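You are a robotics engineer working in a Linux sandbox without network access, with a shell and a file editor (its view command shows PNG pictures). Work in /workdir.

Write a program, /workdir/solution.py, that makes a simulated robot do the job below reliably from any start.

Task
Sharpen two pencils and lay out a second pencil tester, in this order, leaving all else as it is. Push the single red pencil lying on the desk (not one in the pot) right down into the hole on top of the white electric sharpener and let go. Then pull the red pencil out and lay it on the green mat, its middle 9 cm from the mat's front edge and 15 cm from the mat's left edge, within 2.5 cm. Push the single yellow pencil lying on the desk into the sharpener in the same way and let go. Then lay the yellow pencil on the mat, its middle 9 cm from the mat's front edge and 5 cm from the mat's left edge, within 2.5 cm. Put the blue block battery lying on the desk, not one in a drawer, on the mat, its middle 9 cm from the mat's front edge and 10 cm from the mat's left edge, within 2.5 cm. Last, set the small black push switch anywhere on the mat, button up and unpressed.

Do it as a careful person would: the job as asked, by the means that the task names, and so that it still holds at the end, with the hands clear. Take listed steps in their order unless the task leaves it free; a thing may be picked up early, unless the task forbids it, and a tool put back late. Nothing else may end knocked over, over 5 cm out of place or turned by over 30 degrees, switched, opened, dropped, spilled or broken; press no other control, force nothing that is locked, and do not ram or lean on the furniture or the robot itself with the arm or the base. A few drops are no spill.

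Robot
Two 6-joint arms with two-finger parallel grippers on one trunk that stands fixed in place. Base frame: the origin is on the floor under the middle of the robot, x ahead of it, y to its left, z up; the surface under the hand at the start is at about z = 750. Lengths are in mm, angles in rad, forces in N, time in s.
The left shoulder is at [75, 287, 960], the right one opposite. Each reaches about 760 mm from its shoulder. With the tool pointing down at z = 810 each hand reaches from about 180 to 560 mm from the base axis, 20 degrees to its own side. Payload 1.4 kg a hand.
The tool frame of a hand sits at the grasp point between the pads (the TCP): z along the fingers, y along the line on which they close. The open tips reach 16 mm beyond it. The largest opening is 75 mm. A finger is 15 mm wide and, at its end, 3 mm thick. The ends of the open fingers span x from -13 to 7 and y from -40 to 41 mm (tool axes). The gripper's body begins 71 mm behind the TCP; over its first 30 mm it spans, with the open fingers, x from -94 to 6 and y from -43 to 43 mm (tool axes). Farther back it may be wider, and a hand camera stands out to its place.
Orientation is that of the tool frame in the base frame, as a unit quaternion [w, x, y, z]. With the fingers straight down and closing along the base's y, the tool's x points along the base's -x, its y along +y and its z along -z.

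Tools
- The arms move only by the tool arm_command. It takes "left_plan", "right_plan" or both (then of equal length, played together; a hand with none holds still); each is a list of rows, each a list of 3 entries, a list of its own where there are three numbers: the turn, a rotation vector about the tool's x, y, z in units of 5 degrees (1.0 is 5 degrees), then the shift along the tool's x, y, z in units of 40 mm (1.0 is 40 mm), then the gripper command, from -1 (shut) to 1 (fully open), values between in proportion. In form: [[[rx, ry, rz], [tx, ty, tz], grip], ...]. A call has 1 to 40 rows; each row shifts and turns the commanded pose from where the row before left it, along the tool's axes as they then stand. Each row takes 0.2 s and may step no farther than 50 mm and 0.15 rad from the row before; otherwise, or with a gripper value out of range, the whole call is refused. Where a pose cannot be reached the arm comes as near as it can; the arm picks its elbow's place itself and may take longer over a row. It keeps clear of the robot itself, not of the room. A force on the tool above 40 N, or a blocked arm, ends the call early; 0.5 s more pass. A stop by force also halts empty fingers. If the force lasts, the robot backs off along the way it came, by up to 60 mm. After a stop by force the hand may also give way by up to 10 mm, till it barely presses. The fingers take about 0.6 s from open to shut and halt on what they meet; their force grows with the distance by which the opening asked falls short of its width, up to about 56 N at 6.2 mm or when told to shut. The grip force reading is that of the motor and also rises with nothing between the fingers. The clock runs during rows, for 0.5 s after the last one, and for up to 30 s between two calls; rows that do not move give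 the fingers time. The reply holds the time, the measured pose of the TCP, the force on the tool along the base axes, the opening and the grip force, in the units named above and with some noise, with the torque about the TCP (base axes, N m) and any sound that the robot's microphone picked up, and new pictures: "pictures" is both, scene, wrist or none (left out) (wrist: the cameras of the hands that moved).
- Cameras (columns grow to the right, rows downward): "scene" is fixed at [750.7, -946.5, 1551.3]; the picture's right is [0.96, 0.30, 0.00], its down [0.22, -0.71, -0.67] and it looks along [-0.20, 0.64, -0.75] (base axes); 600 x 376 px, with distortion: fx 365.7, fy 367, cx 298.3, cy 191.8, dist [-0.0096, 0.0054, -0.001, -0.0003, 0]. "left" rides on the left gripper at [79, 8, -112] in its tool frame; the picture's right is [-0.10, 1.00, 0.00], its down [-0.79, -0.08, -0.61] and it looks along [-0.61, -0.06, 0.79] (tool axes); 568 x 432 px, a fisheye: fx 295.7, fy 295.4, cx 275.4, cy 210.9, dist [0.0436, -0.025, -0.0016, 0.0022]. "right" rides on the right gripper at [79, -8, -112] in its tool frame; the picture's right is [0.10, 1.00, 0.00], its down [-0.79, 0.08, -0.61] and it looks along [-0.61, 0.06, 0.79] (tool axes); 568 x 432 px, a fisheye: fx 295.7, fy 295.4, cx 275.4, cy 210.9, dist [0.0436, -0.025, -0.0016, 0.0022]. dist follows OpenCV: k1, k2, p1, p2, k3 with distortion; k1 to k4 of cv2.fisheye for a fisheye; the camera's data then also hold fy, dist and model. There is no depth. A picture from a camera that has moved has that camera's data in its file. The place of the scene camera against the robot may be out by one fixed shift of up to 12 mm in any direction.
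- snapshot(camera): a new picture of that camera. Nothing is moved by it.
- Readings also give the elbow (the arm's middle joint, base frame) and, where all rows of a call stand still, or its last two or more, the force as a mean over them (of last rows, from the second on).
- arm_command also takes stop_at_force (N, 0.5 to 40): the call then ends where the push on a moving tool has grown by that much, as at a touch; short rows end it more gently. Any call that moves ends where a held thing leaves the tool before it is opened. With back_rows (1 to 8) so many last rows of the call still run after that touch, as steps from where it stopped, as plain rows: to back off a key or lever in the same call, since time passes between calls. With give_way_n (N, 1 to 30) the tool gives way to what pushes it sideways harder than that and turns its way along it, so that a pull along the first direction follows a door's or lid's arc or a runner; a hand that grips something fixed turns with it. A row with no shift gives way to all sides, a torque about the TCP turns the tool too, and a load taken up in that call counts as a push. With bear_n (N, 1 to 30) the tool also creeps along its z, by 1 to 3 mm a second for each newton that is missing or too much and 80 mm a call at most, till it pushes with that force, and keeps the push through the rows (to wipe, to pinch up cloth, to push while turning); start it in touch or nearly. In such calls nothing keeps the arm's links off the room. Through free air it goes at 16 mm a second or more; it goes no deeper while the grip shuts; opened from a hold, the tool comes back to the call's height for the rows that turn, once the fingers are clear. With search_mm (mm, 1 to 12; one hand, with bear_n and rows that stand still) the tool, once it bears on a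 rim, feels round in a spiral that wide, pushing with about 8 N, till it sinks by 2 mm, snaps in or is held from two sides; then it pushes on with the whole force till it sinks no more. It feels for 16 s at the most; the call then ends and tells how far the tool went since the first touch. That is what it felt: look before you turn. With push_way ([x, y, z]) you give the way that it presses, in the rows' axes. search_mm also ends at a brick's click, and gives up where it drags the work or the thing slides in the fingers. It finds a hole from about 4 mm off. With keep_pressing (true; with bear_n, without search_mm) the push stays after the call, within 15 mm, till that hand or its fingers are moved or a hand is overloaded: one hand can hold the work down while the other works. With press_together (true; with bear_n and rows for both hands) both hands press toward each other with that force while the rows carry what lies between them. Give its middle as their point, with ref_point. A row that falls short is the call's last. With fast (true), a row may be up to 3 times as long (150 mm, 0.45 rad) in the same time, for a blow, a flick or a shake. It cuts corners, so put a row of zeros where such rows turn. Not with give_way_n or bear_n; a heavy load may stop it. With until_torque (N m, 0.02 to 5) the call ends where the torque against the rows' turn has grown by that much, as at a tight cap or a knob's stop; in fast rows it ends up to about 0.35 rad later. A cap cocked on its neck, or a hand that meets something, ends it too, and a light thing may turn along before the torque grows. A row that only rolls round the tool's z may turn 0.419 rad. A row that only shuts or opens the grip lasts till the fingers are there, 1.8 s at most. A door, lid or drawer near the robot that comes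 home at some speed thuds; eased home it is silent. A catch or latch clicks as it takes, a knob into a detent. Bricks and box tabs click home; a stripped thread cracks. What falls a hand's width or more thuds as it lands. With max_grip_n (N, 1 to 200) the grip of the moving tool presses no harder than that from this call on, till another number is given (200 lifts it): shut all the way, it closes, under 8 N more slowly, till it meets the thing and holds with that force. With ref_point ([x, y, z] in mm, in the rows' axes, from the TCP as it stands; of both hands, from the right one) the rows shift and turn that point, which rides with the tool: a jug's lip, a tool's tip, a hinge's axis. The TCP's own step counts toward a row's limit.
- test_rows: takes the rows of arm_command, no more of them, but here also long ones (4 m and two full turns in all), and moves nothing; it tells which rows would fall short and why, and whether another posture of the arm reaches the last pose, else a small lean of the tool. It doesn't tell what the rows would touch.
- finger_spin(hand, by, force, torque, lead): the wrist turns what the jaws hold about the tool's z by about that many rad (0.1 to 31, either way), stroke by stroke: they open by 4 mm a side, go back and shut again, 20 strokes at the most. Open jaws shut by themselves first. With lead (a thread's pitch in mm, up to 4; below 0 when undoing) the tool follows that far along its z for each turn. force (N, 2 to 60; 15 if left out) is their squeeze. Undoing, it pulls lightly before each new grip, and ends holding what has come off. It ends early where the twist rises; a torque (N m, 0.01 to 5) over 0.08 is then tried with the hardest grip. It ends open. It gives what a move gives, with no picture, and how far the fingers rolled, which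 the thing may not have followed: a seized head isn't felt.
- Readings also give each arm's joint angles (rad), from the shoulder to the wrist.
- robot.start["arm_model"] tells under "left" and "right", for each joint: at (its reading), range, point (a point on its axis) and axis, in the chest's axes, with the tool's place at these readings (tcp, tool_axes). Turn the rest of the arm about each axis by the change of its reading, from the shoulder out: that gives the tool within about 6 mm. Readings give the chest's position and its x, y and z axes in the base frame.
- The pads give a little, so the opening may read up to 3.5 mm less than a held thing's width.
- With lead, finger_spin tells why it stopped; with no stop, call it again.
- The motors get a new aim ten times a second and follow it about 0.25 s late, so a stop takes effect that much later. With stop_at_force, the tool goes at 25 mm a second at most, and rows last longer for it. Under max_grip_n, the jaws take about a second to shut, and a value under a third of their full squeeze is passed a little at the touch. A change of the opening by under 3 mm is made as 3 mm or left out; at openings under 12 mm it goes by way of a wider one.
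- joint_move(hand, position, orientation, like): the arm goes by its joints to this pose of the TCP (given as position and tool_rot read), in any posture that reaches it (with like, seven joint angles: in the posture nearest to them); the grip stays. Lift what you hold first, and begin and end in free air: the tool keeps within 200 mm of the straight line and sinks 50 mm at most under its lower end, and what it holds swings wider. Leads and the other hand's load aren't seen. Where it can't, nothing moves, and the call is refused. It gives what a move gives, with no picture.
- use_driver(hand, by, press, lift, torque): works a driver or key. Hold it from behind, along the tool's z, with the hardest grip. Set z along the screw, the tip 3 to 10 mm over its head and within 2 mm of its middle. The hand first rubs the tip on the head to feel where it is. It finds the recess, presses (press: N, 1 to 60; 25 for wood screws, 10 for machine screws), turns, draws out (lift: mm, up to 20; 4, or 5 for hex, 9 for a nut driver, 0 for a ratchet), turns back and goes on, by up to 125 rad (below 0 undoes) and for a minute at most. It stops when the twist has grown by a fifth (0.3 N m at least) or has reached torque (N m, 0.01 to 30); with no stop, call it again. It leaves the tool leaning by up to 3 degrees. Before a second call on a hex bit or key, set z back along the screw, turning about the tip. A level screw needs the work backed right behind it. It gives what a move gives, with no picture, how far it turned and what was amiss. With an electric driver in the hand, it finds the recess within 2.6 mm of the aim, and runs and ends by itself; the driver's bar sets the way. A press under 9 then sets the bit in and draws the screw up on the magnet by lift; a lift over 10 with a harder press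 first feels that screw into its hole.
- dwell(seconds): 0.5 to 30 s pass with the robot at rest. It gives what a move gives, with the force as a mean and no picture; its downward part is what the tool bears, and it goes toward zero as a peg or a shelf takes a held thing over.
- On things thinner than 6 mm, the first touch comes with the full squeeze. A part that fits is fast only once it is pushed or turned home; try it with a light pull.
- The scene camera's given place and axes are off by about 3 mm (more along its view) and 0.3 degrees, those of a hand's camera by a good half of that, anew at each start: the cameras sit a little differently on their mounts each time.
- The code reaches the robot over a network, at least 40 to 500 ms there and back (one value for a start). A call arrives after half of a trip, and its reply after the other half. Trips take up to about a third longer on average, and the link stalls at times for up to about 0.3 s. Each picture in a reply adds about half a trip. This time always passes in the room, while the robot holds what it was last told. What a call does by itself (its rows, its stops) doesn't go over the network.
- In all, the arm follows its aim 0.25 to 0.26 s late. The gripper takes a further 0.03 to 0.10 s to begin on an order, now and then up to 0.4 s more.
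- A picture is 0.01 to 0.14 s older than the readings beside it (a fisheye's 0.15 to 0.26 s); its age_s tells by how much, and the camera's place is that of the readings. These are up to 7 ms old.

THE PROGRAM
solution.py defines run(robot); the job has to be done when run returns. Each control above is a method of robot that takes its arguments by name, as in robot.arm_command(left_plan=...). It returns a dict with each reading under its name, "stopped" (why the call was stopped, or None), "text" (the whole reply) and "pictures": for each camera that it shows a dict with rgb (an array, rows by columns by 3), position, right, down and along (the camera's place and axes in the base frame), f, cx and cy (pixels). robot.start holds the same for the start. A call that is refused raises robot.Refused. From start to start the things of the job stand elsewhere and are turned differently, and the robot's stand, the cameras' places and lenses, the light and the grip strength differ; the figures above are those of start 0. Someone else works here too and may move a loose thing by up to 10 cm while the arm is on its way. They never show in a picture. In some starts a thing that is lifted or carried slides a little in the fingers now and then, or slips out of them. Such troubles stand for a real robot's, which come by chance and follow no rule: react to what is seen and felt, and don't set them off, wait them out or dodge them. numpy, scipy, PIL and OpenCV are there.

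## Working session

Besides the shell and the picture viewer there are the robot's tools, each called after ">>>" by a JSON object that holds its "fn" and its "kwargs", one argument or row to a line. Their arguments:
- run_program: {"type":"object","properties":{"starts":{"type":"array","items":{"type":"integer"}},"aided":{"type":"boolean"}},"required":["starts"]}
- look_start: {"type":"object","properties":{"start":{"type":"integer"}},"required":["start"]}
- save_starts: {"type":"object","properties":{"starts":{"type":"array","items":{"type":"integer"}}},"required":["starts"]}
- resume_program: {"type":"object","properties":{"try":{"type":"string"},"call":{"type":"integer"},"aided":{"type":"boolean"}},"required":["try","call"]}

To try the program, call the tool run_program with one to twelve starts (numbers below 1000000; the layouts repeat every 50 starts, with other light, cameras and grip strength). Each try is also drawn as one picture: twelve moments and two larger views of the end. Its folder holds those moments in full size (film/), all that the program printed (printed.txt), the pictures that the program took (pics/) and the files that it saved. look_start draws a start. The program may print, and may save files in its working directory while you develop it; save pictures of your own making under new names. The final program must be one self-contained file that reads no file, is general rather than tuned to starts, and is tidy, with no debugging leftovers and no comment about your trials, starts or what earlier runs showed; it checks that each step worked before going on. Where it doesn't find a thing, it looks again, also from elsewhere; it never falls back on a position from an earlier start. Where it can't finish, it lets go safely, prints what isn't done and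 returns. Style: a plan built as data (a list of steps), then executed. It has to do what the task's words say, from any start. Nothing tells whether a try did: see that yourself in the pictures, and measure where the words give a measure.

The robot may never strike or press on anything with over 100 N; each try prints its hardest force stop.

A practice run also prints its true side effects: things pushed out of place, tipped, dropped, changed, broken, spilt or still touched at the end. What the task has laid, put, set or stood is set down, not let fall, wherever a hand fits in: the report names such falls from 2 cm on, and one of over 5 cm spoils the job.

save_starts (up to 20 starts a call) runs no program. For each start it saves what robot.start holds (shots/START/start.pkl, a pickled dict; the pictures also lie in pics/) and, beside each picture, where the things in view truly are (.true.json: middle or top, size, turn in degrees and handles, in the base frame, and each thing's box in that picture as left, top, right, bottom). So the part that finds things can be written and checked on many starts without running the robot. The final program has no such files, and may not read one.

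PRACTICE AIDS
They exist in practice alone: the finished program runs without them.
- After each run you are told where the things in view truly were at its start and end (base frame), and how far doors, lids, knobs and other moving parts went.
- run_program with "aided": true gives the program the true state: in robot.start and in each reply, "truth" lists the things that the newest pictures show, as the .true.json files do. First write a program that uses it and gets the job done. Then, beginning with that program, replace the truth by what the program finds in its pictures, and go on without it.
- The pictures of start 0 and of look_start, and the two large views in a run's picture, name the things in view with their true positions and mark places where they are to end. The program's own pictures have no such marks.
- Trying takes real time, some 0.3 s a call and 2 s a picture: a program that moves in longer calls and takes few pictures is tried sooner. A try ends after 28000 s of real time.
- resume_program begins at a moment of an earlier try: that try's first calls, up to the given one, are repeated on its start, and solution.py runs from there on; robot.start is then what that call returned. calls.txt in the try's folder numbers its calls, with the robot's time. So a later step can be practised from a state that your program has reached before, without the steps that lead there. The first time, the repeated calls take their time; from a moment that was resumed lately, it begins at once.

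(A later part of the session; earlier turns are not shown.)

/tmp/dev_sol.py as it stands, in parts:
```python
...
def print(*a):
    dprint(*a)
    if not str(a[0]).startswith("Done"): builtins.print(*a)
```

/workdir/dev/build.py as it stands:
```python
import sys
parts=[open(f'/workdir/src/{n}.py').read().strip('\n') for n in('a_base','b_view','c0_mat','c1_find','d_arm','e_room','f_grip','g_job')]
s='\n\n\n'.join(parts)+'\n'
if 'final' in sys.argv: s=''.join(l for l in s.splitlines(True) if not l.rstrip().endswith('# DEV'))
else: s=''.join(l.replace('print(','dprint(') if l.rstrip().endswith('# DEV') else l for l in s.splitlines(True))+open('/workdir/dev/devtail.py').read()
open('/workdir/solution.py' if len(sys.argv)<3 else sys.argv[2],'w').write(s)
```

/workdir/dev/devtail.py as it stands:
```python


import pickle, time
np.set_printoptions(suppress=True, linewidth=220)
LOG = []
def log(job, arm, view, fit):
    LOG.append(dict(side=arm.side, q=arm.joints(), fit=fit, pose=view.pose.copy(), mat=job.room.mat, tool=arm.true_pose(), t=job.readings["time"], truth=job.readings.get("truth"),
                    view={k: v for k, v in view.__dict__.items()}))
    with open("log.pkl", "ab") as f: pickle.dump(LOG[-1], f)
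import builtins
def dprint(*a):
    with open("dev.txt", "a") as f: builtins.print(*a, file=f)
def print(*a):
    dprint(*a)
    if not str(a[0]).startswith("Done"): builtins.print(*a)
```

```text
truly, at the end (base frame, mm): blunt pencil middle [632.0, -56.0, 756.0], turned 0.0 degrees; sharpener hole top [590.0, 270.0, 810.0], turned -90.0 degrees; craft mat middle [766.0, -200.0, 751.0], turned -90.0 degrees; blunt pencil middle [635.0, 43.0, 756.0], turned -1.0 degrees; block battery middle [630.0, 0.0, 762.0], turned -91.0 degrees; push switch middle [587.0, -98.0, 756.0], turned 179.0 degrees; beech block middle [503.0, 411.0, 754.0], turned -103.0 degrees; acrylic bar middle [537.0, 394.0, 752.0], turned -88.0 degrees; brass wool tin middle [520.0, -525.0, 766.0], turned -90.0 degrees; electric pencil sharpener middle [590.0, 270.0, 798.0], turned -90.0 degrees; shavings drawer middle [575.0, 270.0, 764.0], slid to 0.0 (shut 0.0, open 48.0); finished pencil tester middle [372.0, 650.0, 762.0], turned -90.0 degrees; steel bar middle [571.0, 418.0, 752.0], turned -96.0 degrees; glass test dish middle [545.0, 520.0, 765.0], turned -90.0 degrees; release card middle [601.0, -380.0, 753.0], turned -87.0 degrees; copper strip middle [605.0, 400.0, 751.0], turned -81.0 degrees
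truly, parts that move: shavings drawer slides from 0 (shut) to 48 (open) mm: 0 at the start, 0 to 0 on the way, 0 at the end; push switch button slides from 0 (shut) to 2 (open) mm: -0 at the start, -0 to -0 on the way, -0 at the end; tester button slides from 0 (shut) to 2 (open) mm: -0 at the start, -0 to -0 on the way, -0 at the end
Done: look over the desk
Done: push the red pencil into the sharpener
Done: lay the red pencil on the mat
Done: push the yellow pencil into the sharpener
Done: lay the yellow pencil on the mat
Done: put the battery on the mat
Trouble: the push switch is not in the fingers
Done: set the push switch on the mat
Done: check the layout

start 9405: the program ran to its end; ended at 421 s after 195 calls; force stops 0; side effects: none; picture: runs/054_start9405/film.png
truly, at the start (base frame, mm): blunt pencil middle [318.0, -58.0, 753.0], turned 0.0 degrees; sharpener hole top [490.0, 170.0, 810.0], turned -90.0 degrees; craft mat middle [666.0, -300.0, 751.0], turned -90.0 degrees; blunt pencil middle [346.0, 4.0, 753.0], turned 180.0 degrees; block battery middle [374.0, -100.0, 759.0], turned -90.0 degrees; push switch middle [240.0, -236.0, 753.0], turned -1.0 degrees; electric pencil sharpener middle [490.0, 170.0, 798.0], turned -90.0 degrees; shavings drawer middle [475.0, 170.0, 764.0], slid to 0.0 (shut 0.0, open 48.0); beech block middle [403.0, 311.0, 754.0], turned -103.0 degrees; acrylic bar middle [437.0, 294.0, 752.0], turned -88.0 degrees; release card middle [501.0, -480.0, 753.0], turned -87.0 degrees; glued pencil middle [627.0, -218.0, 762.0], turned 9.0 degrees; glued pencil middle [631.0, -252.0, 762.0], turned 9.0 degrees; steel bar middle [471.0, 318.0, 752.0], turned -96.0 degrees; copper strip middle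 [505.0, 300.0, 751.0], turned -81.0 degrees; taped battery middle [644.0, -232.0, 762.0], turned -81.0 degrees
truly, at the end (base frame, mm): blunt pencil middle [527.0, -154.0, 756.0], turned 1.0 degrees; sharpener hole top [490.0, 170.0, 810.0], turned -90.0 degrees; craft mat middle [666.0, -300.0, 751.0], turned -90.0 degrees; blunt pencil middle [530.0, -50.0, 756.0], turned -1.0 degrees; block battery middle [532.0, -97.0, 762.0], turned -90.0 degrees; push switch middle [480.0, -199.0, 756.0], turned 0.0 degrees; beech block middle [403.0, 311.0, 754.0], turned -103.0 degrees; acrylic bar middle [437.0, 294.0, 752.0], turned -88.0 degrees; finished pencil tester middle [272.0, 550.0, 762.0], turned -90.0 degrees; glass test dish middle [445.0, 420.0, 765.0], turned -90.0 degrees; steel bar middle [471.0, 318.0, 752.0], turned -96.0 degrees; water beaker middle [440.0, 525.0, 796.0], turned -90.0 degrees; electric pencil sharpener middle [490.0, 170.0, 798.0], turned -90.0 degrees; copper strip middle [505.0, 300.0, 751.0], turned -81.0 degrees; tape strip middle [499.0, -447.0, 754.0], its own corners [[480.0, -437.0, 754.0], [479.0, -456.0, 754.0], [518.0, -457.0, 758.0], [518.0, -438.0, 758.0]], 100% lying open; shavings drawer middle [475.0, 170.0, 764.0], slid to 0.0 (shut 0.0, open 48.0)
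truly, parts that move: shavings drawer slides from 0 (shut) to 48 (open) mm: 0 at the start, 0 to 0 on the way, 0 at the end; push switch button slides from 0 (shut) to 2 (open) mm: -0 at the start, -0 to -0 on the way, -0 at the end; sharpener power switch turns from -10 (shut) to 10 (open) degrees: 10 at the start, 10 to 10 on the way, 10 at the end; top right parts cabinet drawer slides from 0 (shut) to 125 (open) mm: 0 at the start, 0 to 0 on the way, 0 at the end; tester button slides from 0 (shut) to 2 (open) mm: -0 at the start, -0 to -0 on the way, -0 at the end; middle right parts cabinet drawer slides from 0 (shut) to 125 (open) mm: 0 at the start, 0 to 0 on the way, 0 at the end
Done: look over the desk
Done: push the red pencil into the sharpener
Done: lay the red pencil on the mat
Done: push the yellow pencil into the sharpener
Done: lay the yellow pencil on the mat
Done: put the battery on the mat
Trouble: the push switch is not where it was
Done: set the push switch on the mat
Done: check the layout

start 9539: the program ran to its end; ended at 374 s after 185 calls; force stops 0; side effects: none; picture: runs/054_start9539/film.png
truly, at the start (base frame, mm): blunt pencil middle [397.0, -42.0, 753.0], turned -45.0 degrees; sharpener hole top [679.0, -14.0, 810.0], turned -135.0 degrees; craft mat middle [471.0, -471.0, 751.0], turned -135.0 degrees; blunt pencil middle [472.0, 6.0, 753.0], turned 135.0 degrees; block battery middle [406.0, -123.0, 759.0], turned -135.0 degrees; push switch middle [302.0, 78.0, 753.0], turned -149.0 degrees; glued pencil middle [502.0, -385.0, 762.0], turned -36.0 degrees; glued pencil middle [480.0, -412.0, 762.0], turned -36.0 degrees; wire middle [499.0, -401.0, 772.0]; tape strip middle [249.0, -457.0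, 754.0], its own corners [[242.0, -436.0, 754.0], [228.0, -449.0, 754.0], [255.0, -477.0, 758.0], [269.0, -464.0, 758.0]], 100% lying open; taped battery middle [503.0, -407.0, 762.0], turned -126.0 degrees; tape strip middle [227.0, -481.0, 754.0], its own corners [[219.0, -461.0, 754.0], [206.0, -475.0, 754.0], [234.0, -501.0, 758.0], [247.0, -488.0, 758.0]], 100% lying open; release card middle [227.0, -482.0, 753.0], turned -132.0 degrees; tape strip middle [205.0, -506.0, 754.0], its own corners [[195.0, -486.0, 754.0], [183.0, -501.0, 754.0], [214.0, -525.0, 758.0], [226.0, -511.0, 758.0]], 100% lying open; wire middle [593.0, -375.0, 756.0]; wire middle [443.0, -520.0, 754.0]
truly, at the end (base frame, mm): blunt pencil middle [484.0, -266.0, 756.0], turned -55.0 degrees; sharpener hole top [679.0, -14.0, 810.0], turned -135.0 degrees; craft mat middle [471.0, -471.0, 751.0], turned -135.0 degrees; blunt pencil middle [552.0, -200.0, 756.0], turned -57.0 degrees; block battery middle [519.0, -233.0, 762.0], turned -134.0 degrees; push switch middle [426.0, -254.0, 756.0], turned 134.0 degrees; release card middle [227.0, -482.0, 753.0], turned -132.0 degrees; led middle [146.0, -524.0, 756.0], turned -115.0 degrees; glued pencil middle [480.0, -412.0, 762.0], turned -36.0 degrees; wire middle [499.0, -401.0, 772.0]; glued pencil middle [502.0, -385.0, 762.0], turned -36.0 degrees; pencil middle [244.0, -590.0, 756.0], turned -47.0 degrees; brass wool tin middle [67.0, -527.0, 766.0], turned -135.0 degrees; taped battery middle [503.0, -407.0, 762.0], turned -126.0 degrees; pencil middle [226.0, -615.0, 756.0], turned -43.0 degrees; wire middle [593.0, -375.0, 756.0]
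truly, parts that move: shavings drawer slides from 0 (shut) to 48 (open) mm: 0 at the start, 0 to 0 on the way, 0 at the end; push switch button slides from 0 (shut) to 2 (open) mm: -0 at the start, -0 to -0 on the way, -0 at the end; top right parts cabinet drawer slides from 0 (shut) to 125 (open) mm: 0 at the start, 0 to 0 on the way, 0 at the end; sharpener power switch turns from -10 (shut) to 10 (open) degrees: 10 at the start, 10 to 10 on the way, 10 at the end; lamp button slides from 0 (shut) to 3 (open) mm: -0 at the start, -0 to -0 on the way, -0 at the end
Done: look over the desk
Done: push the red pencil into the sharpener
Done: lay the red pencil on the mat
Done: push the yellow pencil into the sharpener
Done: lay the yellow pencil on the mat
Done: put the battery on the mat
Done: set the push switch on the mat
Done: check the layout

start 9602: the program ran to its end; ended at 346 s after 194 calls; force stops 0; side effects: none; picture: runs/054_start9602/film.png
truly, at the start (base frame, mm): blunt pencil middle [414.0, -67.0, 753.0], turned -45.0 degrees; sharpener hole top [679.0, -14.0, 810.0], turned -135.0 degrees; craft mat middle [471.0, -471.0, 751.0], turned -135.0 degrees; blunt pencil middle [453.0, 1.0, 753.0], turned 135.0 degrees; block battery middle [406.0, -123.0, 759.0], turned -135.0 degrees; push switch middle [262.0, 50.0, 753.0], turned 108.0 degrees; tape strip middle [227.0, -481.0, 754.0], its own corners [[219.0, -461.0, 754.0], [206.0, -475.0, 754.0], [234.0, -501.0, 758.0], [247.0, -488.0, 758.0]], 100% lying open; release card middle [227.0, -482.0, 753.0], turned -132.0 degrees; glued pencil middle [480.0, -412.0, 762.0], turned -36.0 degrees; glued pencil middle [502.0, -385.0, 762.0], turned -36.0 degrees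; wire middle [499.0, -401.0, 772.0]; taped battery middle [503.0, -407.0, 762.0], turned -126.0 degrees; tape strip middle [205.0, -506.0, 754.0], its own corners [[195.0, -486.0, 754.0], [183.0, -501.0, 754.0], [214.0, -525.0, 758.0], [226.0, -511.0, 758.0]], 100% lying open; wire middle [443.0, -520.0, 754.0]; led middle [146.0, -524.0, 756.0], turned -115.0 degrees; pencil middle [244.0, -590.0, 756.0], turned -47.0 degrees
truly, at the end (base frame, mm): blunt pencil middle [484.0, -272.0, 756.0], turned -57.0 degrees; sharpener hole top [679.0, -14.0, 810.0], turned -135.0 degrees; craft mat middle [471.0, -471.0, 751.0], turned -135.0 degrees; blunt pencil middle [555.0, -193.0, 756.0], turned -57.0 degrees; block battery middle [517.0, -234.0, 762.0], turned -135.0 degrees; push switch middle [423.0, -256.0, 756.0], turned -45.0 degrees; tape strip middle [227.0, -481.0, 754.0], its own corners [[219.0, -461.0, 754.0], [206.0, -475.0, 754.0], [234.0, -501.0, 758.0], [247.0, -487.0, 758.0]], 100% lying open; release card middle [227.0, -481.0, 753.0], turned -132.0 degrees; tape strip middle [205.0, -506.0, 754.0], its own corners [[195.0, -486.0, 754.0], [183.0, -501.0, 754.0], [214.0, -525.0, 758.0], [226.0, -511.0, 758.0]], 100% lying open; led middle [146.0, -524.0, 756.0], turned -115.0 degrees; glued pencil middle [481.0, -412.0, 762.0], turned -36.0 degrees; wire middle [499.0, -401.0, 772.0]; pencil middle [244.0, -590.0, 756.0], turned -47.0 degrees; glued pencil middle [502.0, -385.0, 762.0], turned -36.0 degrees; brass wool tin middle [67.0, -527.0, 766.0], turned -135.0 degrees; taped battery middle [503.0, -407.0, 762.0], turned -126.0 degrees
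truly, parts that move: shavings drawer slides from 0 (shut) to 48 (open) mm: 0 at the start, 0 to 0 on the way, 0 at the end; push switch button slides from 0 (shut) to 2 (open) mm: -0 at the start, -0 to -0 on the way, -0 at the end; top right parts cabinet drawer slides from 0 (shut) to 125 (open) mm: 0 at the start, 0 to 0 on the way, 0 at the end; sharpener power switch turns from -10 (shut) to 10 (open) degrees: 10 at the start, 10 to 10 on the way, 10 at the end
Done: look over the desk
Done: push the red pencil into the sharpener
Done: lay the red pencil on the mat
Done: push the yellow pencil into the sharpener
Done: lay the yellow pencil on the mat
Done: put the battery on the mat
Done: set the push switch on the mat
Done: check the layout

start 9717: the program ran to its end; ended at 452 s after 219 calls; force stops 0; side effects: none; picture: runs/054_start9717/film.png
truly, at the start (base frame, mm): blunt pencil middle [421.0, -83.0, 753.0], turned -45.0 degrees; sharpener hole top [679.0, -14.0, 810.0], turned -135.0 degrees; craft mat middle [471.0, -471.0, 751.0], turned -135.0 degrees; blunt pencil middle [470.0, 13.0, 753.0], turned 135.0 degrees; block battery middle [406.0, -123.0, 759.0], turned -135.0 degrees; push switch middle [305.0, 69.0, 753.0], turned -1.0 degrees; glued pencil middle [502.0, -385.0, 762.0], turned -36.0 degrees; glued pencil middle [481.0, -412.0, 762.0], turned -36.0 degrees; tape strip middle [249.0, -457.0, 754.0], its own corners [[242.0, -436.0, 754.0], [229.0, -449.0, 754.0], [255.0, -477.0, 758.0], [269.0, -464.0, 758.0]], 100% lying open; wire middle [499.0, -400.0, 772.0]; taped battery middle [503.0, -407.0, 762.0], turned -126.0 degrees; tape strip middle [227.0, -481.0, 754.0], its own corners [[219.0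, -461.0, 754.0], [206.0, -475.0, 754.0], [234.0, -501.0, 758.0], [247.0, -487.0, 758.0]], 100% lying open; release card middle [227.0, -481.0, 753.0], turned -132.0 degrees; battery clip middle [525.0, -423.0, 762.0], turned -126.0 degrees; tape strip middle [205.0, -506.0, 754.0], its own corners [[195.0, -486.0, 754.0], [183.0, -501.0, 754.0], [214.0, -525.0, 758.0], [226.0, -511.0, 758.0]], 100% lying open; wire middle [593.0, -375.0, 756.0]
truly, at the end (base frame, mm): blunt pencil middle [483.0, -269.0, 756.0], turned 135.0 degrees; sharpener hole top [679.0, -14.0, 810.0], turned -135.0 degrees; craft mat middle [471.0, -471.0, 751.0], turned -135.0 degrees; blunt pencil middle [556.0, -202.0, 756.0], turned -57.0 degrees; block battery middle [517.0, -235.0, 762.0], turned -136.0 degrees; push switch middle [411.0, -269.0, 756.0], turned -45.0 degrees; tape strip middle [227.0, -481.0, 754.0], its own corners [[219.0, -461.0, 754.0], [206.0, -475.0, 754.0], [235.0, -501.0, 758.0], [247.0, -487.0, 758.0]], 100% lying open; release card middle [227.0, -481.0, 753.0], turned -132.0 degrees; tape strip middle [205.0, -506.0, 754.0], its own corners [[195.0, -486.0, 754.0], [183.0, -501.0, 754.0], [214.0, -525.0, 758.0], [226.0, -511.0, 758.0]], 100% lying open; led middle [146.0, -524.0, 756.0], turned -115.0 degrees; glued pencil middle [481.0, -412.0, 762.0], turned -36.0 degrees; wire middle [499.0, -400.0, 772.0]; glued pencil middle [502.0, -385.0, 762.0], turned -36.0 degrees; pencil middle [244.0, -590.0, 756.0], turned -47.0 degrees; brass wool tin middle [67.0, -527.0, 766.0], turned -135.0 degrees; taped battery middle [503.0, -407.0, 762.0], turned -126.0 degrees
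truly, parts that move: shavings drawer slides from 0 (shut) to 48 (open) mm: 0 at the start, 0 to 0 on the way, 0 at the end; push switch button slides from 0 (shut) to 2 (open) mm: -0 at the start, -0 to -0 on the way, -0 at the end; sharpener power switch turns from -10 (shut) to 10 (open) degrees: 10 at the start, 10 to 10 on the way, 10 at the end; top right parts cabinet drawer slides from 0 (shut) to 125 (open) mm: 0 at the start, 0 to 0 on the way, 0 at the end; lamp button slides from 0 (shut) to 3 (open) mm: -0 at the start, -0 to -0 on the way, -0 at the end; middle right parts cabinet drawer slides from 0 (shut) to 125 (open) mm: 0 at the start, 0 to 0 on the way, 0 at the end
Done: look over the desk
Done: push the red pencil into the sharpener
Done: lay the red pencil on the mat
Trouble: the yellow pencil is not in the fingers
Done: push the yellow pencil into the sharpener
Done: lay the yellow pencil on the mat
Done: put the battery on the mat
Done: set the push switch on the mat
Done: check the layout

start 9824: the program ran to its end; ended at 426 s after 197 calls; force stops 0; side effects: none; picture: runs/054_start9824/film.png
truly, at the start (base frame, mm): blunt pencil middle [391.0, 49.0, 753.0], turned 0.0 degrees; sharpener hole top [540.0, 220.0, 810.0], turned -90.0 degrees; craft mat middle [716.0, -250.0, 751.0], turned -90.0 degrees; blunt pencil middle [390.0, 76.0, 753.0], turned 180.0 degrees; block battery middle [424.0, -50.0, 759.0], turned -90.0 degrees; push switch middle [221.0, -144.0, 753.0], turned 176.0 degrees; push switch button middle [221.0, -144.0, 759.0], slid to -0.0 (shut 0.0, open 2.0); electric pencil sharpener middle [540.0, 220.0, 798.0], turned -90.0 degrees; shavings drawer middle [525.0, 220.0,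 764.0], slid to 0.0 (shut 0.0, open 48.0); beech block middle [453.0, 361.0, 754.0], turned -103.0 degrees; acrylic bar middle [487.0, 344.0, 752.0], turned -88.0 degrees; steel bar middle [521.0, 368.0, 752.0], turned -96.0 degrees; copper strip middle [555.0, 350.0, 751.0], turned -81.0 degrees; glued pencil middle [677.0, -168.0, 762.0], turned 9.0 degrees; glued pencil middle [681.0, -202.0, 762.0], turned 9.0 degrees; glass test dish middle [495.0, 470.0, 765.0], turned -90.0 degrees
truly, at the end (base frame, mm): blunt pencil middle [580.0, -109.0, 756.0], turned -2.0 degrees; sharpener hole top [540.0, 220.0, 810.0], turned -90.0 degrees; craft mat middle [716.0, -250.0, 751.0], turned -90.0 degrees; blunt pencil middle [585.0, -6.0, 756.0], turned 0.0 degrees; block battery middle [588.0, -49.0, 762.0], turned -90.0 degrees; push switch middle [530.0, -153.0, 756.0], turned 90.0 degrees; beech block middle [453.0, 361.0, 754.0], turned -103.0 degrees; acrylic bar middle [487.0, 344.0, 752.0], turned -88.0 degrees; finished pencil tester middle [322.0, 600.0, 762.0], turned -90.0 degrees; glass test dish middle [495.0, 470.0, 765.0], turned -90.0 degrees; steel bar middle [521.0, 368.0, 752.0], turned -96.0 degrees; electric pencil sharpener middle [540.0, 220.0, 798.0], turned -90.0 degrees; shavings drawer middle [525.0, 220.0, 764.0], slid to 0.0 (shut 0.0, open 48.0); copper strip middle [555.0, 350.0, 751.0], turned -81.0 degrees; brass wool tin middle [470.0, -575.0, 766.0], turned -90.0 degrees; tape strip middle [551.0, -430.0, 754.0], its own corners [[531.0, -421.0, 754.0], [531.0, -440.0, 754.0], [570.0, -439.0, 758.0], [570.0, -420.0, 758.0]], 100% lying open
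truly, parts that move: push switch button slides from 0 (shut) to 2 (open) mm: -0 at the start, -0 to -0 on the way, -0 at the end; shavings drawer slides from 0 (shut) to 48 (open) mm: 0 at the start, 0 to 0 on the way, 0 at the end; tester button slides from 0 (shut) to 2 (open) mm: -0 at the start, -0 to -0 on the way, -0 at the end; top right parts cabinet drawer slides from 0 (shut) to 125 (open) mm: 0 at the start, 0 to 0 on the way, 0 at the end; middle right parts cabinet drawer slides from 0 (shut) to 125 (open) mm: 0 at the start, 0 to 0 on the way, 0 at the end; sharpener power switch turns from -10 (shut) to 10 (open) degrees: 10 at the start, 10 to 10 on the way, 10 at the end
Done: look over the desk
Done: push the red pencil into the sharpener
Done: lay the red pencil on the mat
Done: push the yellow pencil into the sharpener
Done: lay the yellow pencil on the mat
Done: put the battery on the mat
Trouble: the push switch is not where it was
Done: set the push switch on the mat
Done: check the layout

start 9901: the program ran to its end; ended at 375 s after 183 calls; force stops 0; side effects: none; picture: runs/054_start9901/film.png
truly, at the start (base frame, mm): blunt pencil middle [301.0, 87.0, 753.0], turned 0.0 degrees; sharpener hole top [490.0, 270.0, 810.0], turned -90.0 degrees; craft mat middle [666.0, -200.0, 751.0], turned -90.0 degrees; blunt pencil middle [339.0, 115.0, 753.0], turned 180.0 degrees; block battery middle [374.0, 0.0, 759.0], turned -90.0 degrees; push switch middle [217.0, -20.0, 753.0], turned 62.0 degrees; electric pencil sharpener middle [490.0, 270.0, 798.0], turned -90.0 degrees; shavings drawer middle [475.0, 270.0, 764.0], slid to 0.0 (shut 0.0, open 48.0); acrylic bar middle [437.0, 394.0, 752.0], turned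 -88.0 degrees; beech block middle [403.0, 411.0, 754.0], turned -103.0 degrees; steel bar middle [471.0, 418.0, 752.0], turned -96.0 degrees; copper strip middle [505.0, 400.0, 751.0], turned -81.0 degrees; glued pencil middle [627.0, -118.0, 762.0], turned 9.0 degrees; glued pencil middle [631.0, -152.0, 762.0], turned 9.0 degrees; wire middle [636.0, -130.0, 772.0]; taped battery middle [644.0, -132.0, 762.0], turned -81.0 degrees
truly, at the end (base frame, mm): blunt pencil middle [534.0, -54.0, 756.0], turned -1.0 degrees; sharpener hole top [490.0, 270.0, 810.0], turned -90.0 degrees; craft mat middle [666.0, -200.0, 751.0], turned -90.0 degrees; blunt pencil middle [534.0, 46.0, 756.0], turned 0.0 degrees; block battery middle [535.0, 0.0, 762.0], turned -90.0 degrees; push switch middle [478.0, -102.0, 756.0], turned -45.0 degrees; beech block middle [403.0, 411.0, 754.0], turned -103.0 degrees; acrylic bar middle [437.0, 394.0, 752.0], turned -88.0 degrees; electric pencil sharpener middle [490.0, 270.0, 798.0], turned -90.0 degrees; shavings drawer middle [475.0, 270.0, 764.0], slid to 0.0 (shut 0.0, open 48.0); steel bar middle [471.0, 418.0, 752.0], turned -96.0 degrees; brass wool tin middle [420.0, -525.0, 766.0], turned -90.0 degrees; tape strip middle [499.0, -347.0, 754.0], its own corners [[480.0, -337.0, 754.0], [479.0, -356.0, 754.0], [518.0, -357.0, 758.0], [518.0, -338.0, 758.0]], 100% lying open; tape strip middle [501.0, -380.0, 754.0], its own corners [[481.0, -371.0, 754.0], [481.0, -390.0, 754.0], [520.0, -389.0, 758.0], [520.0, -370.0, 758.0]], 100% lying open; release card middle [501.0, -380.0, 753.0], turned -87.0 degrees; glass test dish middle [445.0, 520.0, 765.0], turned -90.0 degrees
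truly, parts that move: shavings drawer slides from 0 (shut) to 48 (open) mm: 0 at the start, 0 to 0 on the way, 0 at the end; tester button slides from 0 (shut) to 2 (open) mm: -0 at the start, -0 to -0 on the way, -0 at the end; push switch button slides from 0 (shut) to 2 (open) mm: -0 at the start, -0 to -0 on the way, -0 at the end; middle right parts cabinet drawer slides from 0 (shut) to 125 (open) mm: 0 at the start, 0 to 0 on the way, 0 at the end; sharpener power switch turns from -10 (shut) to 10 (open) degrees: 10 at the start, 10 to 10 on the way, 10 at the end; top right parts cabinet drawer slides from 0 (shut) to 125 (open) mm: 0 at the start, 0 to 0 on the way, 0 at the end
Done: look over the desk
Done: push the red pencil into the sharpener
Done: lay the red pencil on the mat
Done: push the yellow pencil into the sharpener
Done: lay the yellow pencil on the mat
Done: put the battery on the mat
Done: set the push switch on the mat
Done: check the layout

start 10013: the program ran to its end; ended at 330 s after 178 calls; force stops 0; side effects: none; picture: runs/054_start10013/film.png
truly, at the start (base frame, mm): blunt pencil middle [302.0, -152.0, 753.0], turned 0.0 degrees; sharpener hole top [490.0, 170.0, 810.0], turned -90.0 degrees; craft mat middle [666.0, -300.0, 751.0], turned -90.0 degrees; blunt pencil middle [348.0, 14.0, 753.0], turned 180.0 degrees; block battery middle [374.0, -100.0, 759.0], turned -90.0 degrees; push switch middle [362.0, -191.0, 753.0], turned 174.0 degrees; electric pencil sharpener middle [490.0, 170.0, 798.0], turned -90.0 degrees; shavings drawer middle [475.0, 170.0, 764.0], slid to 0.0 (shut 0.0, open 48.0); beech block middle [403.0, 311.0, 754.0], turned -103.0 degrees; acrylic bar middle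 [437.0, 294.0, 752.0], turned -88.0 degrees; steel bar middle [471.0, 318.0, 752.0], turned -96.0 degrees; copper strip middle [505.0, 300.0, 751.0], turned -81.0 degrees; glued pencil middle [627.0, -218.0, 762.0], turned 9.0 degrees; glued pencil middle [631.0, -252.0, 762.0], turned 9.0 degrees; taped battery middle [644.0, -232.0, 762.0], turned -81.0 degrees
truly, at the end (base frame, mm): blunt pencil middle [527.0, -152.0, 756.0], turned -2.0 degrees; sharpener hole top [490.0, 170.0, 810.0], turned -90.0 degrees; craft mat middle [666.0, -300.0, 751.0], turned -90.0 degrees; blunt pencil middle [531.0, -55.0, 756.0], turned -1.0 degrees; block battery middle [534.0, -99.0, 762.0], turned -90.0 degrees; push switch middle [476.0, -199.0, 756.0], turned 179.0 degrees; beech block middle [403.0, 311.0, 754.0], turned -103.0 degrees; acrylic bar middle [437.0, 294.0, 752.0], turned -88.0 degrees; finished pencil tester middle [272.0, 550.0, 762.0], turned -90.0 degrees; glass test dish middle [445.0, 420.0, 765.0], turned -90.0 degrees; steel bar middle [471.0, 318.0, 752.0], turned -96.0 degrees; water beaker middle [440.0, 525.0, 796.0], turned -90.0 degrees; electric pencil sharpener middle [490.0, 170.0, 798.0], turned -90.0 degrees; copper strip middle [505.0, 300.0, 751.0], turned -81.0 degrees; tape strip middle [499.0, -447.0, 754.0], its own corners [[479.0, -437.0, 754.0], [479.0, -456.0, 754.0], [518.0, -457.0, 758.0], [518.0, -438.0, 758.0]], 100% lying open; shavings drawer middle [475.0, 170.0, 764.0], slid to 0.0 (shut 0.0, open 48.0)
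truly, parts that move: shavings drawer slides from 0 (shut) to 48 (open) mm: 0 at the start, 0 to 0 on the way, 0 at the end; push switch button slides from 0 (shut) to 2 (open) mm: -0 at the start, -0 to -0 on the way, -0 at the end; top right parts cabinet drawer slides from 0 (shut) to 125 (open) mm: 0 at the start, 0 to 0 on the way, 0 at the end; tester button slides from 0 (shut) to 2 (open) mm: -0 at the start, -0 to -0 on the way, -0 at the end
Done: look over the desk
Done: push the red pencil into the sharpener
Done: lay the red pencil on the mat
Done: push the yellow pencil into the sharpener
Done: lay the yellow pencil on the mat
Done: put the battery on the mat
Done: set the push switch on the mat
Done: check the layout

start 10147: the program ran to its end; ended at 327 s after 177 calls; force stops 0; side effects: none; picture: runs/054_start10147/film.png
truly, at the start (base frame, mm): blunt pencil middle [339.0, 36.0, 753.0], turned 0.0 degrees; sharpener hole top [490.0, 220.0, 810.0], turned -90.0 degrees; craft mat middle [666.0, -250.0, 751.0], turned -90.0 degrees; blunt pencil middle [345.0, 104.0, 753.0], turned 180.0 degrees; block battery middle [374.0, -50.0, 759.0], turned -90.0 degrees; push switch middle [344.0, -175.0, 753.0], turned 48.0 degrees; finished pencil tester middle [272.0, 600.0, 762.0], turned -90.0 degrees; water beaker middle [440.0, 575.0, 796.0], turned -90.0 degrees; beech block middle [403.0, 361.0, 754.0], turned -103.0 degrees; glass test dish middle [445.0, 470.0, 765.0], turned -90.0 degrees; acrylic bar middle [437.0, 344.0, 752.0], turned -88.0 degrees; steel bar middle [471.0, 368.0, 752.0], turned -96.0 degrees; roll of clear tape middle [420.0, 665.0, 759.0], turned -90.0 degrees; copper strip middle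 [505.0, 350.0, 751.0], turned -81.0 degrees; pencil middle [511.0, 677.0, 828.0], turned -76.0 degrees; eraser middle [525.0, 585.0, 756.0], turned -75.0 degrees
truly, at the end (base frame, mm): blunt pencil middle [532.0, -103.0, 756.0], turned -1.0 degrees; sharpener hole top [490.0, 220.0, 810.0], turned -90.0 degrees; craft mat middle [666.0, -250.0, 751.0], turned -90.0 degrees; blunt pencil middle [531.0, -2.0, 756.0], turned 0.0 degrees; block battery middle [535.0, -47.0, 762.0], turned -90.0 degrees; push switch middle [482.0, -169.0, 756.0], turned 0.0 degrees; beech block middle [403.0, 361.0, 754.0], turned -103.0 degrees; acrylic bar middle [437.0, 344.0, 752.0], turned -88.0 degrees; steel bar middle [471.0, 368.0, 752.0], turned -96.0 degrees; glass test dish middle [445.0, 470.0, 765.0], turned -90.0 degrees; electric pencil sharpener middle [490.0, 220.0, 798.0], turned -90.0 degrees; shavings drawer middle [475.0, 220.0, 764.0], slid to 0.0 (shut 0.0, open 48.0); finished pencil tester middle [272.0, 600.0, 762.0], turned -90.0 degrees; tape strip middle [499.0, -397.0, 754.0], its own corners [[480.0, -387.0, 754.0], [479.0, -406.0, 754.0], [518.0, -407.0, 758.0], [518.0, -388.0, 758.0]], 100% lying open; copper strip middle [505.0, 350.0, 751.0], turned -81.0 degrees; tape strip middle [501.0, -430.0, 754.0], its own corners [[481.0, -421.0, 754.0], [481.0, -440.0, 754.0], [520.0, -439.0, 758.0], [520.0, -420.0, 758.0]], 100% lying open
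truly, parts that move: shavings drawer slides from 0 (shut) to 48 (open) mm: 0 at the start, 0 to 0 on the way, 0 at the end; push switch button slides from 0 (shut) to 2 (open) mm: -0 at the start, -0 to -0 on the way, -0 at the end; top right parts cabinet drawer slides from 0 (shut) to 125 (open) mm: 0 at the start, 0 to 0 on the way, 0 at the end; middle right parts cabinet drawer slides from 0 (shut) to 125 (open) mm: 0 at the start, 0 to 0 on the way, 0 at the end; sharpener power switch turns from -10 (shut) to 10 (open) degrees: 10 at the start, 10 to 10 on the way, 10 at the end
Done: look over the desk
Done: push the red pencil into the sharpener
Done: lay the red pencil on the mat
Done: push the yellow pencil into the sharpener
Done: lay the yellow pencil on the mat
Done: put the battery on the mat
Done: set the push switch on the mat
Done: check the layout
```

```bash
cd /workdir; for s in 9336 9717; do python3 - <<EOF
import glob,os
t=[l.split()[1] for l in open('runs/054_start$s/calls.txt') if 'snapshot' in l]
n=[l.split()[0] for l in open('runs/054_start$s/calls.txt') if 'snapshot' in l]
p=[os.path.basename(f)[:-4] for f in sorted(glob.glob('runs/054_start$s/pics/*.png'))][3:]
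print(' '.join(f'{a[:5]}@{float(b):.0f}#{c}' for a,b,c in zip(p,t,n)))
EOF
done
```

```text
004_r@7#3 007_r@13#5 010_r@19#7 014_l@29#10 017_l@32#12 020_l@37#14 022_l@40#16 025_l@42#18 027_l@45#20 030_l@47#22 032_l@51#24 035_l@54#26 039_r@64#29 041_r@67#31 044_r@72#33 046_r@75#35 050_l@84#38 054_l@90#41 057_l@92#43 068_l@107#52 071_r@115#54 074_r@123#56 084_r@133#65 096_l@148#75 097_r@149#76 102_l@160#80 114_l@177#90 124_l@190#99 128_l@195#102 130_l@198#104 139_l@212#112 142_r@220#114 144_r@227#116 146_r@230#118 149_r@232#120 161_l@249#131 162_r@249#132 167_l@265#136 176_l@281#144 187_l@294#154 190_l@300#157 192_l@304#159 201_l@316#167 211_l@330#176 213_l@334#178 215_l@337#180 218_l@341#182 220_l@344#184 223_r@354#187 227_r@361#190 229_r@363#192 239_r@375#202 241_r@380#204 245_r@386#207 247_r@388#209 258_r@403#219 267_r@415#228 269_r@420#230
004_l@7#3 006_l@10#5 009_l@19#7 011_l@23#9 015_r@34#12 018_r@38#14 020_r@43#16 024_r@50#19 027_r@53#21 037_r@69#29 040_l@75#31 045_l@85#35 056_l@98#44 069_l@116#54 070_r@117#55 076_r@132#59 088_r@152#69 098_r@165#78 102_r@173#81 104_r@177#83 122_l@207#98 127_r@222#102 129_r@225#104 145_r@249#118 148_l@255#120 150_l@263#122 156_l@271#127 167_l@289#137 168_r@290#138 173_r@304#142 183_r@323#151 192_r@337#160 196_r@347#163 198_r@350#165 208_r@366#174 220_r@382#185 222_r@386#187 224_r@390#189 226_r@395#191 229_r@400#193 232_r@410#196 234_r@413#198 244_r@429#207 253_r@443#216 256_r@447#218
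```

```bash
cd /workdir; python3 - <<'EOF'
import cv2,glob,numpy as np
ims=[]
for d,ns in (('9336',(227,229,239,241,245,247)),('9717',(102,104,122,127,129,145))):
    for n in ns:
        f=glob.glob(f'runs/054_start{d}/pics/{n:03d}_*.png')[0]
        im=cv2.resize(cv2.imread(f),(426,324),interpolation=cv2.INTER_AREA)
        cv2.putText(im,d+' '+f.split('/')[-1][:-4],(5,20),0,0.6,(0,255,255),2); ims.append(im)
cv2.imwrite('dev/m.png',np.vstack([np.hstack(ims[i:i+3]) for i in range(0,12,3)]))
EOF
sed -n '192,204p' runs/054_start9336/calls.txt | awk '{printf "%s:%s:%s ", $1,$2,substr($4,1,4)}'; echo; sed -n '83,104p' runs/054_start9717/calls.txt | awk '{printf "%s:%s:%s ", $1,$2,substr($4,1,4)}'
```

```text
192:363.0:snap 193:364.1:arm_ 194:365.1:arm_ 195:366.7:arm_ 196:367.9:arm_ 197:368.7:arm_ 198:369.9:arm_ 199:371.1:arm_ 200:372.9:arm_ 201:375.3:arm_ 202:375.4:snap 203:379.6:arm_ 204:379.7:snap 
83:177.0:snap 84:179.4:arm_ 85:180.8:arm_ 86:182.8:arm_ 87:184.3:arm_ 88:186.0:arm_ 89:187.1:arm_ 90:188.5:arm_ 91:189.8:arm_ 92:190.9:arm_ 93:192.6:arm_ 94:194.1:arm_ 95:196.1:arm_ 96:201.2:arm_ 97:206.4:arm_ 98:206.9:snap 99:211.4:arm_ 100:216.2:arm_ 101:221.1:arm_ 102:221.5:snap 103:224.5:arm_ 104:224.9:snap 
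```

View /workdir/dev/m.png

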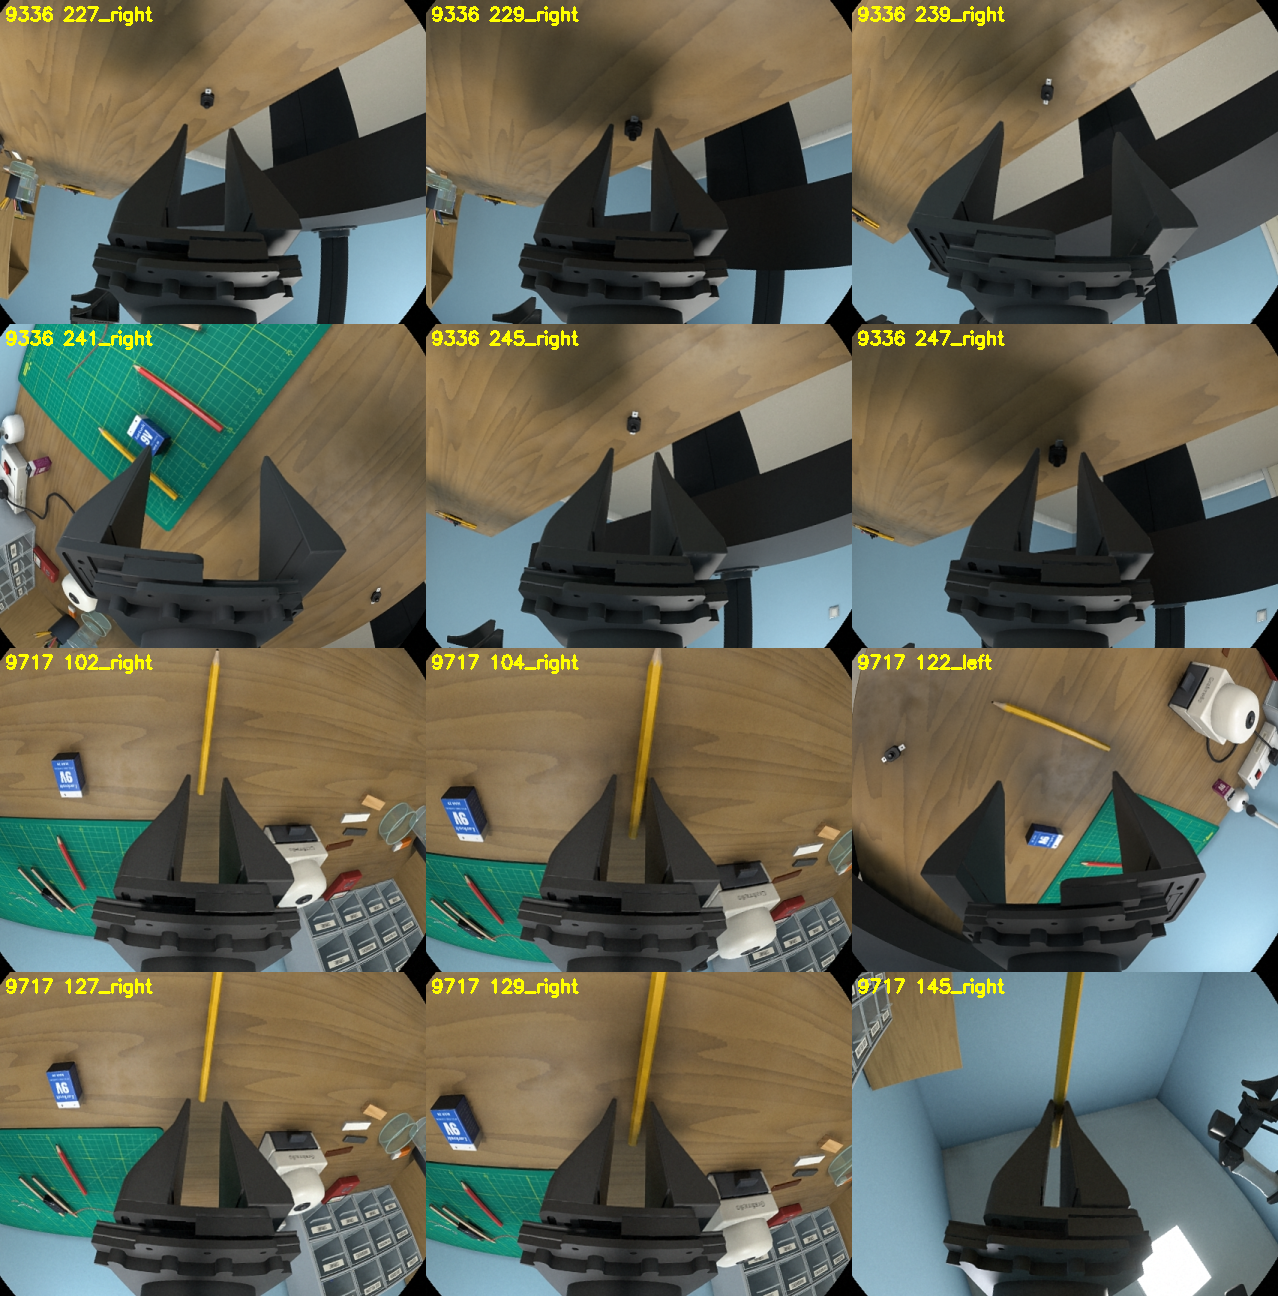

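```bash
cd /workdir; cp solution.py /tmp/final_D.py; cat > solution.py <<'EOF'
def run(robot):
    print({k: v for k, v in robot.start.items() if k in ("right_position", "right_gripper_width", "right_finger_force", "right_wrist_force", "stopped")})
    print([(t.get("name"), t.get("middle")) for t in robot.start.get("truth", []) if "switch" in str(t.get("name")) or "blunt" in str(t.get("name"))])
EOF
```

```text
(no output)
```

>>> {"fn": "resume_program", "kwargs": {
  "try": "054_start9336",
  "call": 198
}}

```text
start 9336: the program ran to its end; ended at 370 s after 0 calls; force stops 0; side effects: none; picture: runs/055_start9336/film.png
truly, at the start (base frame, mm): blunt pencil middle [407.0, 60.0, 753.0], turned 0.0 degrees; sharpener hole top [590.0, 270.0, 810.0], turned -90.0 degrees; craft mat middle [766.0, -200.0, 751.0], turned -90.0 degrees; blunt pencil middle [424.0, 111.0, 753.0], turned -180.0 degrees; block battery middle [474.0, 0.0, 759.0], turned -90.0 degrees; push switch middle [267.0, -35.0, 753.0], turned -60.0 degrees; electric pencil sharpener middle [590.0, 270.0, 798.0], turned -90.0 degrees; shavings drawer middle [575.0, 270.0, 764.0], slid to 0.0 (shut 0.0, open 48.0); beech block middle [503.0, 411.0, 754.0], turned -103.0 degrees; acrylic bar middle [537.0, 394.0, 752.0], turned -88.0 degrees; steel bar middle [571.0, 418.0, 752.0], turned -96.0 degrees
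truly, at the end (base frame, mm): blunt pencil middle [632.0, -56.0, 756.0], turned 0.0 degrees; sharpener hole top [590.0, 270.0, 810.0], turned -90.0 degrees; craft mat middle [766.0, -200.0, 751.0], turned -90.0 degrees; blunt pencil middle [635.0, 43.0, 756.0], turned -1.0 degrees; block battery middle [630.0, 0.0, 762.0], turned -91.0 degrees; push switch middle [261.0, -27.0, 753.0], turned -48.0 degrees; beech block middle [503.0, 411.0, 754.0], turned -103.0 degrees; acrylic bar middle [537.0, 394.0, 752.0], turned -88.0 degrees; electric pencil sharpener middle [590.0, 270.0, 798.0], turned -90.0 degrees; shavings drawer middle [575.0, 270.0, 764.0], slid to 0.0 (shut 0.0, open 48.0); steel bar middle [571.0, 418.0, 752.0], turned -96.0 degrees; finished pencil tester middle [372.0, 650.0, 762.0], turned -90.0 degrees; glass test dish middle [545.0, 520.0, 765.0], turned -90.0 degrees; copper strip middle [605.0, 400.0, 751.0], turned -81.0 degrees
truly, parts that move: shavings drawer slides from 0 (shut) to 48 (open) mm: 0 at the start, 0 to 0 on the way, 0 at the end; top right parts cabinet drawer slides from 0 (shut) to 125 (open) mm: 0 at the start, 0 to 0 on the way, 0 at the end
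{'stopped': None, 'right_position': [278.9, -53.8, 765.2], 'right_wrist_force': [1.9, 2.3, -1.4], 'right_gripper_width': 0.0, 'right_finger_force': 38.1}
[]
```

>>> {"fn": "resume_program", "kwargs": {
  "try": "054_start9717",
  "call": 93
}}

```text
start 9717: the program ran to its end; ended at 193 s after 0 calls; force stops 0; side effects: none; picture: runs/056_start9717/film.png
truly, at the start (base frame, mm): blunt pencil middle [421.0, -83.0, 753.0], turned -45.0 degrees; sharpener hole top [679.0, -14.0, 810.0], turned -135.0 degrees; craft mat middle [471.0, -471.0, 751.0], turned -135.0 degrees; blunt pencil middle [470.0, 13.0, 753.0], turned 135.0 degrees; block battery middle [406.0, -123.0, 759.0], turned -135.0 degrees; push switch middle [305.0, 69.0, 753.0], turned -1.0 degrees; glued pencil middle [502.0, -385.0, 762.0], turned -36.0 degrees; glued pencil middle [481.0, -412.0, 762.0], turned -36.0 degrees; tape strip middle [249.0, -457.0, 754.0], its own corners [[242.0, -436.0, 754.0], [229.0, -449.0, 754.0], [255.0, -477.0, 758.0], [269.0, -464.0, 758.0]], 100% lying open; wire middle [499.0, -400.0, 772.0]; taped battery middle [503.0, -407.0, 762.0], turned -126.0 degrees; tape strip middle [227.0, -481.0, 754.0], its own corners [[219.0, -461.0, 754.0], [206.0, -475.0, 754.0], [234.0, -501.0, 758.0], [247.0, -487.0, 758.0]], 100% lying open; release card middle [227.0, -481.0, 753.0], turned -132.0 degrees; battery clip middle [525.0, -423.0, 762.0], turned -126.0 degrees; tape strip middle [205.0, -506.0, 754.0], its own corners [[195.0, -486.0, 754.0], [183.0, -501.0, 754.0], [214.0, -525.0, 758.0], [226.0, -511.0, 758.0]], 100% lying open; wire middle [593.0, -375.0, 756.0]
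truly, at the end (base frame, mm): blunt pencil middle [483.0, -269.0, 756.0], turned 135.0 degrees; sharpener hole top [679.0, -14.0, 810.0], turned -135.0 degrees; craft mat middle [471.0, -471.0, 751.0], turned -135.0 degrees; blunt pencil middle [470.0, 14.0, 753.0], turned 135.0 degrees; block battery middle [406.0, -123.0, 759.0], turned -135.0 degrees; push switch middle [305.0, 69.0, 753.0], turned -1.0 degrees; shavings drawer middle [668.0, -3.0, 764.0], slid to 0.0 (shut 0.0, open 48.0); electric pencil sharpener middle [679.0, -14.0, 798.0], turned -135.0 degrees; acrylic bar middle [729.0, 111.0, 752.0], turned -133.0 degrees; beech block middle [717.0, 147.0, 754.0], turned -148.0 degrees; steel bar middle [770.0, 104.0, 752.0], turned -141.0 degrees; copper strip middle [781.0, 67.0, 751.0], turned -126.0 degrees; sharpener cord middle [803.0, -128.0, 763.0]; block battery middle [767.0, -223.0, 774.0], turned -150.0 degrees; glued pencil middle [502.0, -385.0, 762.0], turned -36.0 degrees; wire middle [593.0, -375.0, 756.0]
truly, parts that move: shavings drawer slides from 0 (shut) to 48 (open) mm: 0 at the start, 0 to 0 on the way, 0 at the end; top right parts cabinet drawer slides from 0 (shut) to 125 (open) mm: 0 at the start, 0 to 0 on the way, 0 at the end; lamp button slides from 0 (shut) to 3 (open) mm: -0 at the start, -0 to -0 on the way, -0 at the end
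{'stopped': None, 'right_position': [485.6, 0.5, 777.2], 'right_wrist_force': [-1.1, -1.6, 1.1], 'right_gripper_width': 0.0, 'right_finger_force': 45.3}
[]
```

```bash
cd /workdir; python3 dev/build.py
```

```text
(no output)
```

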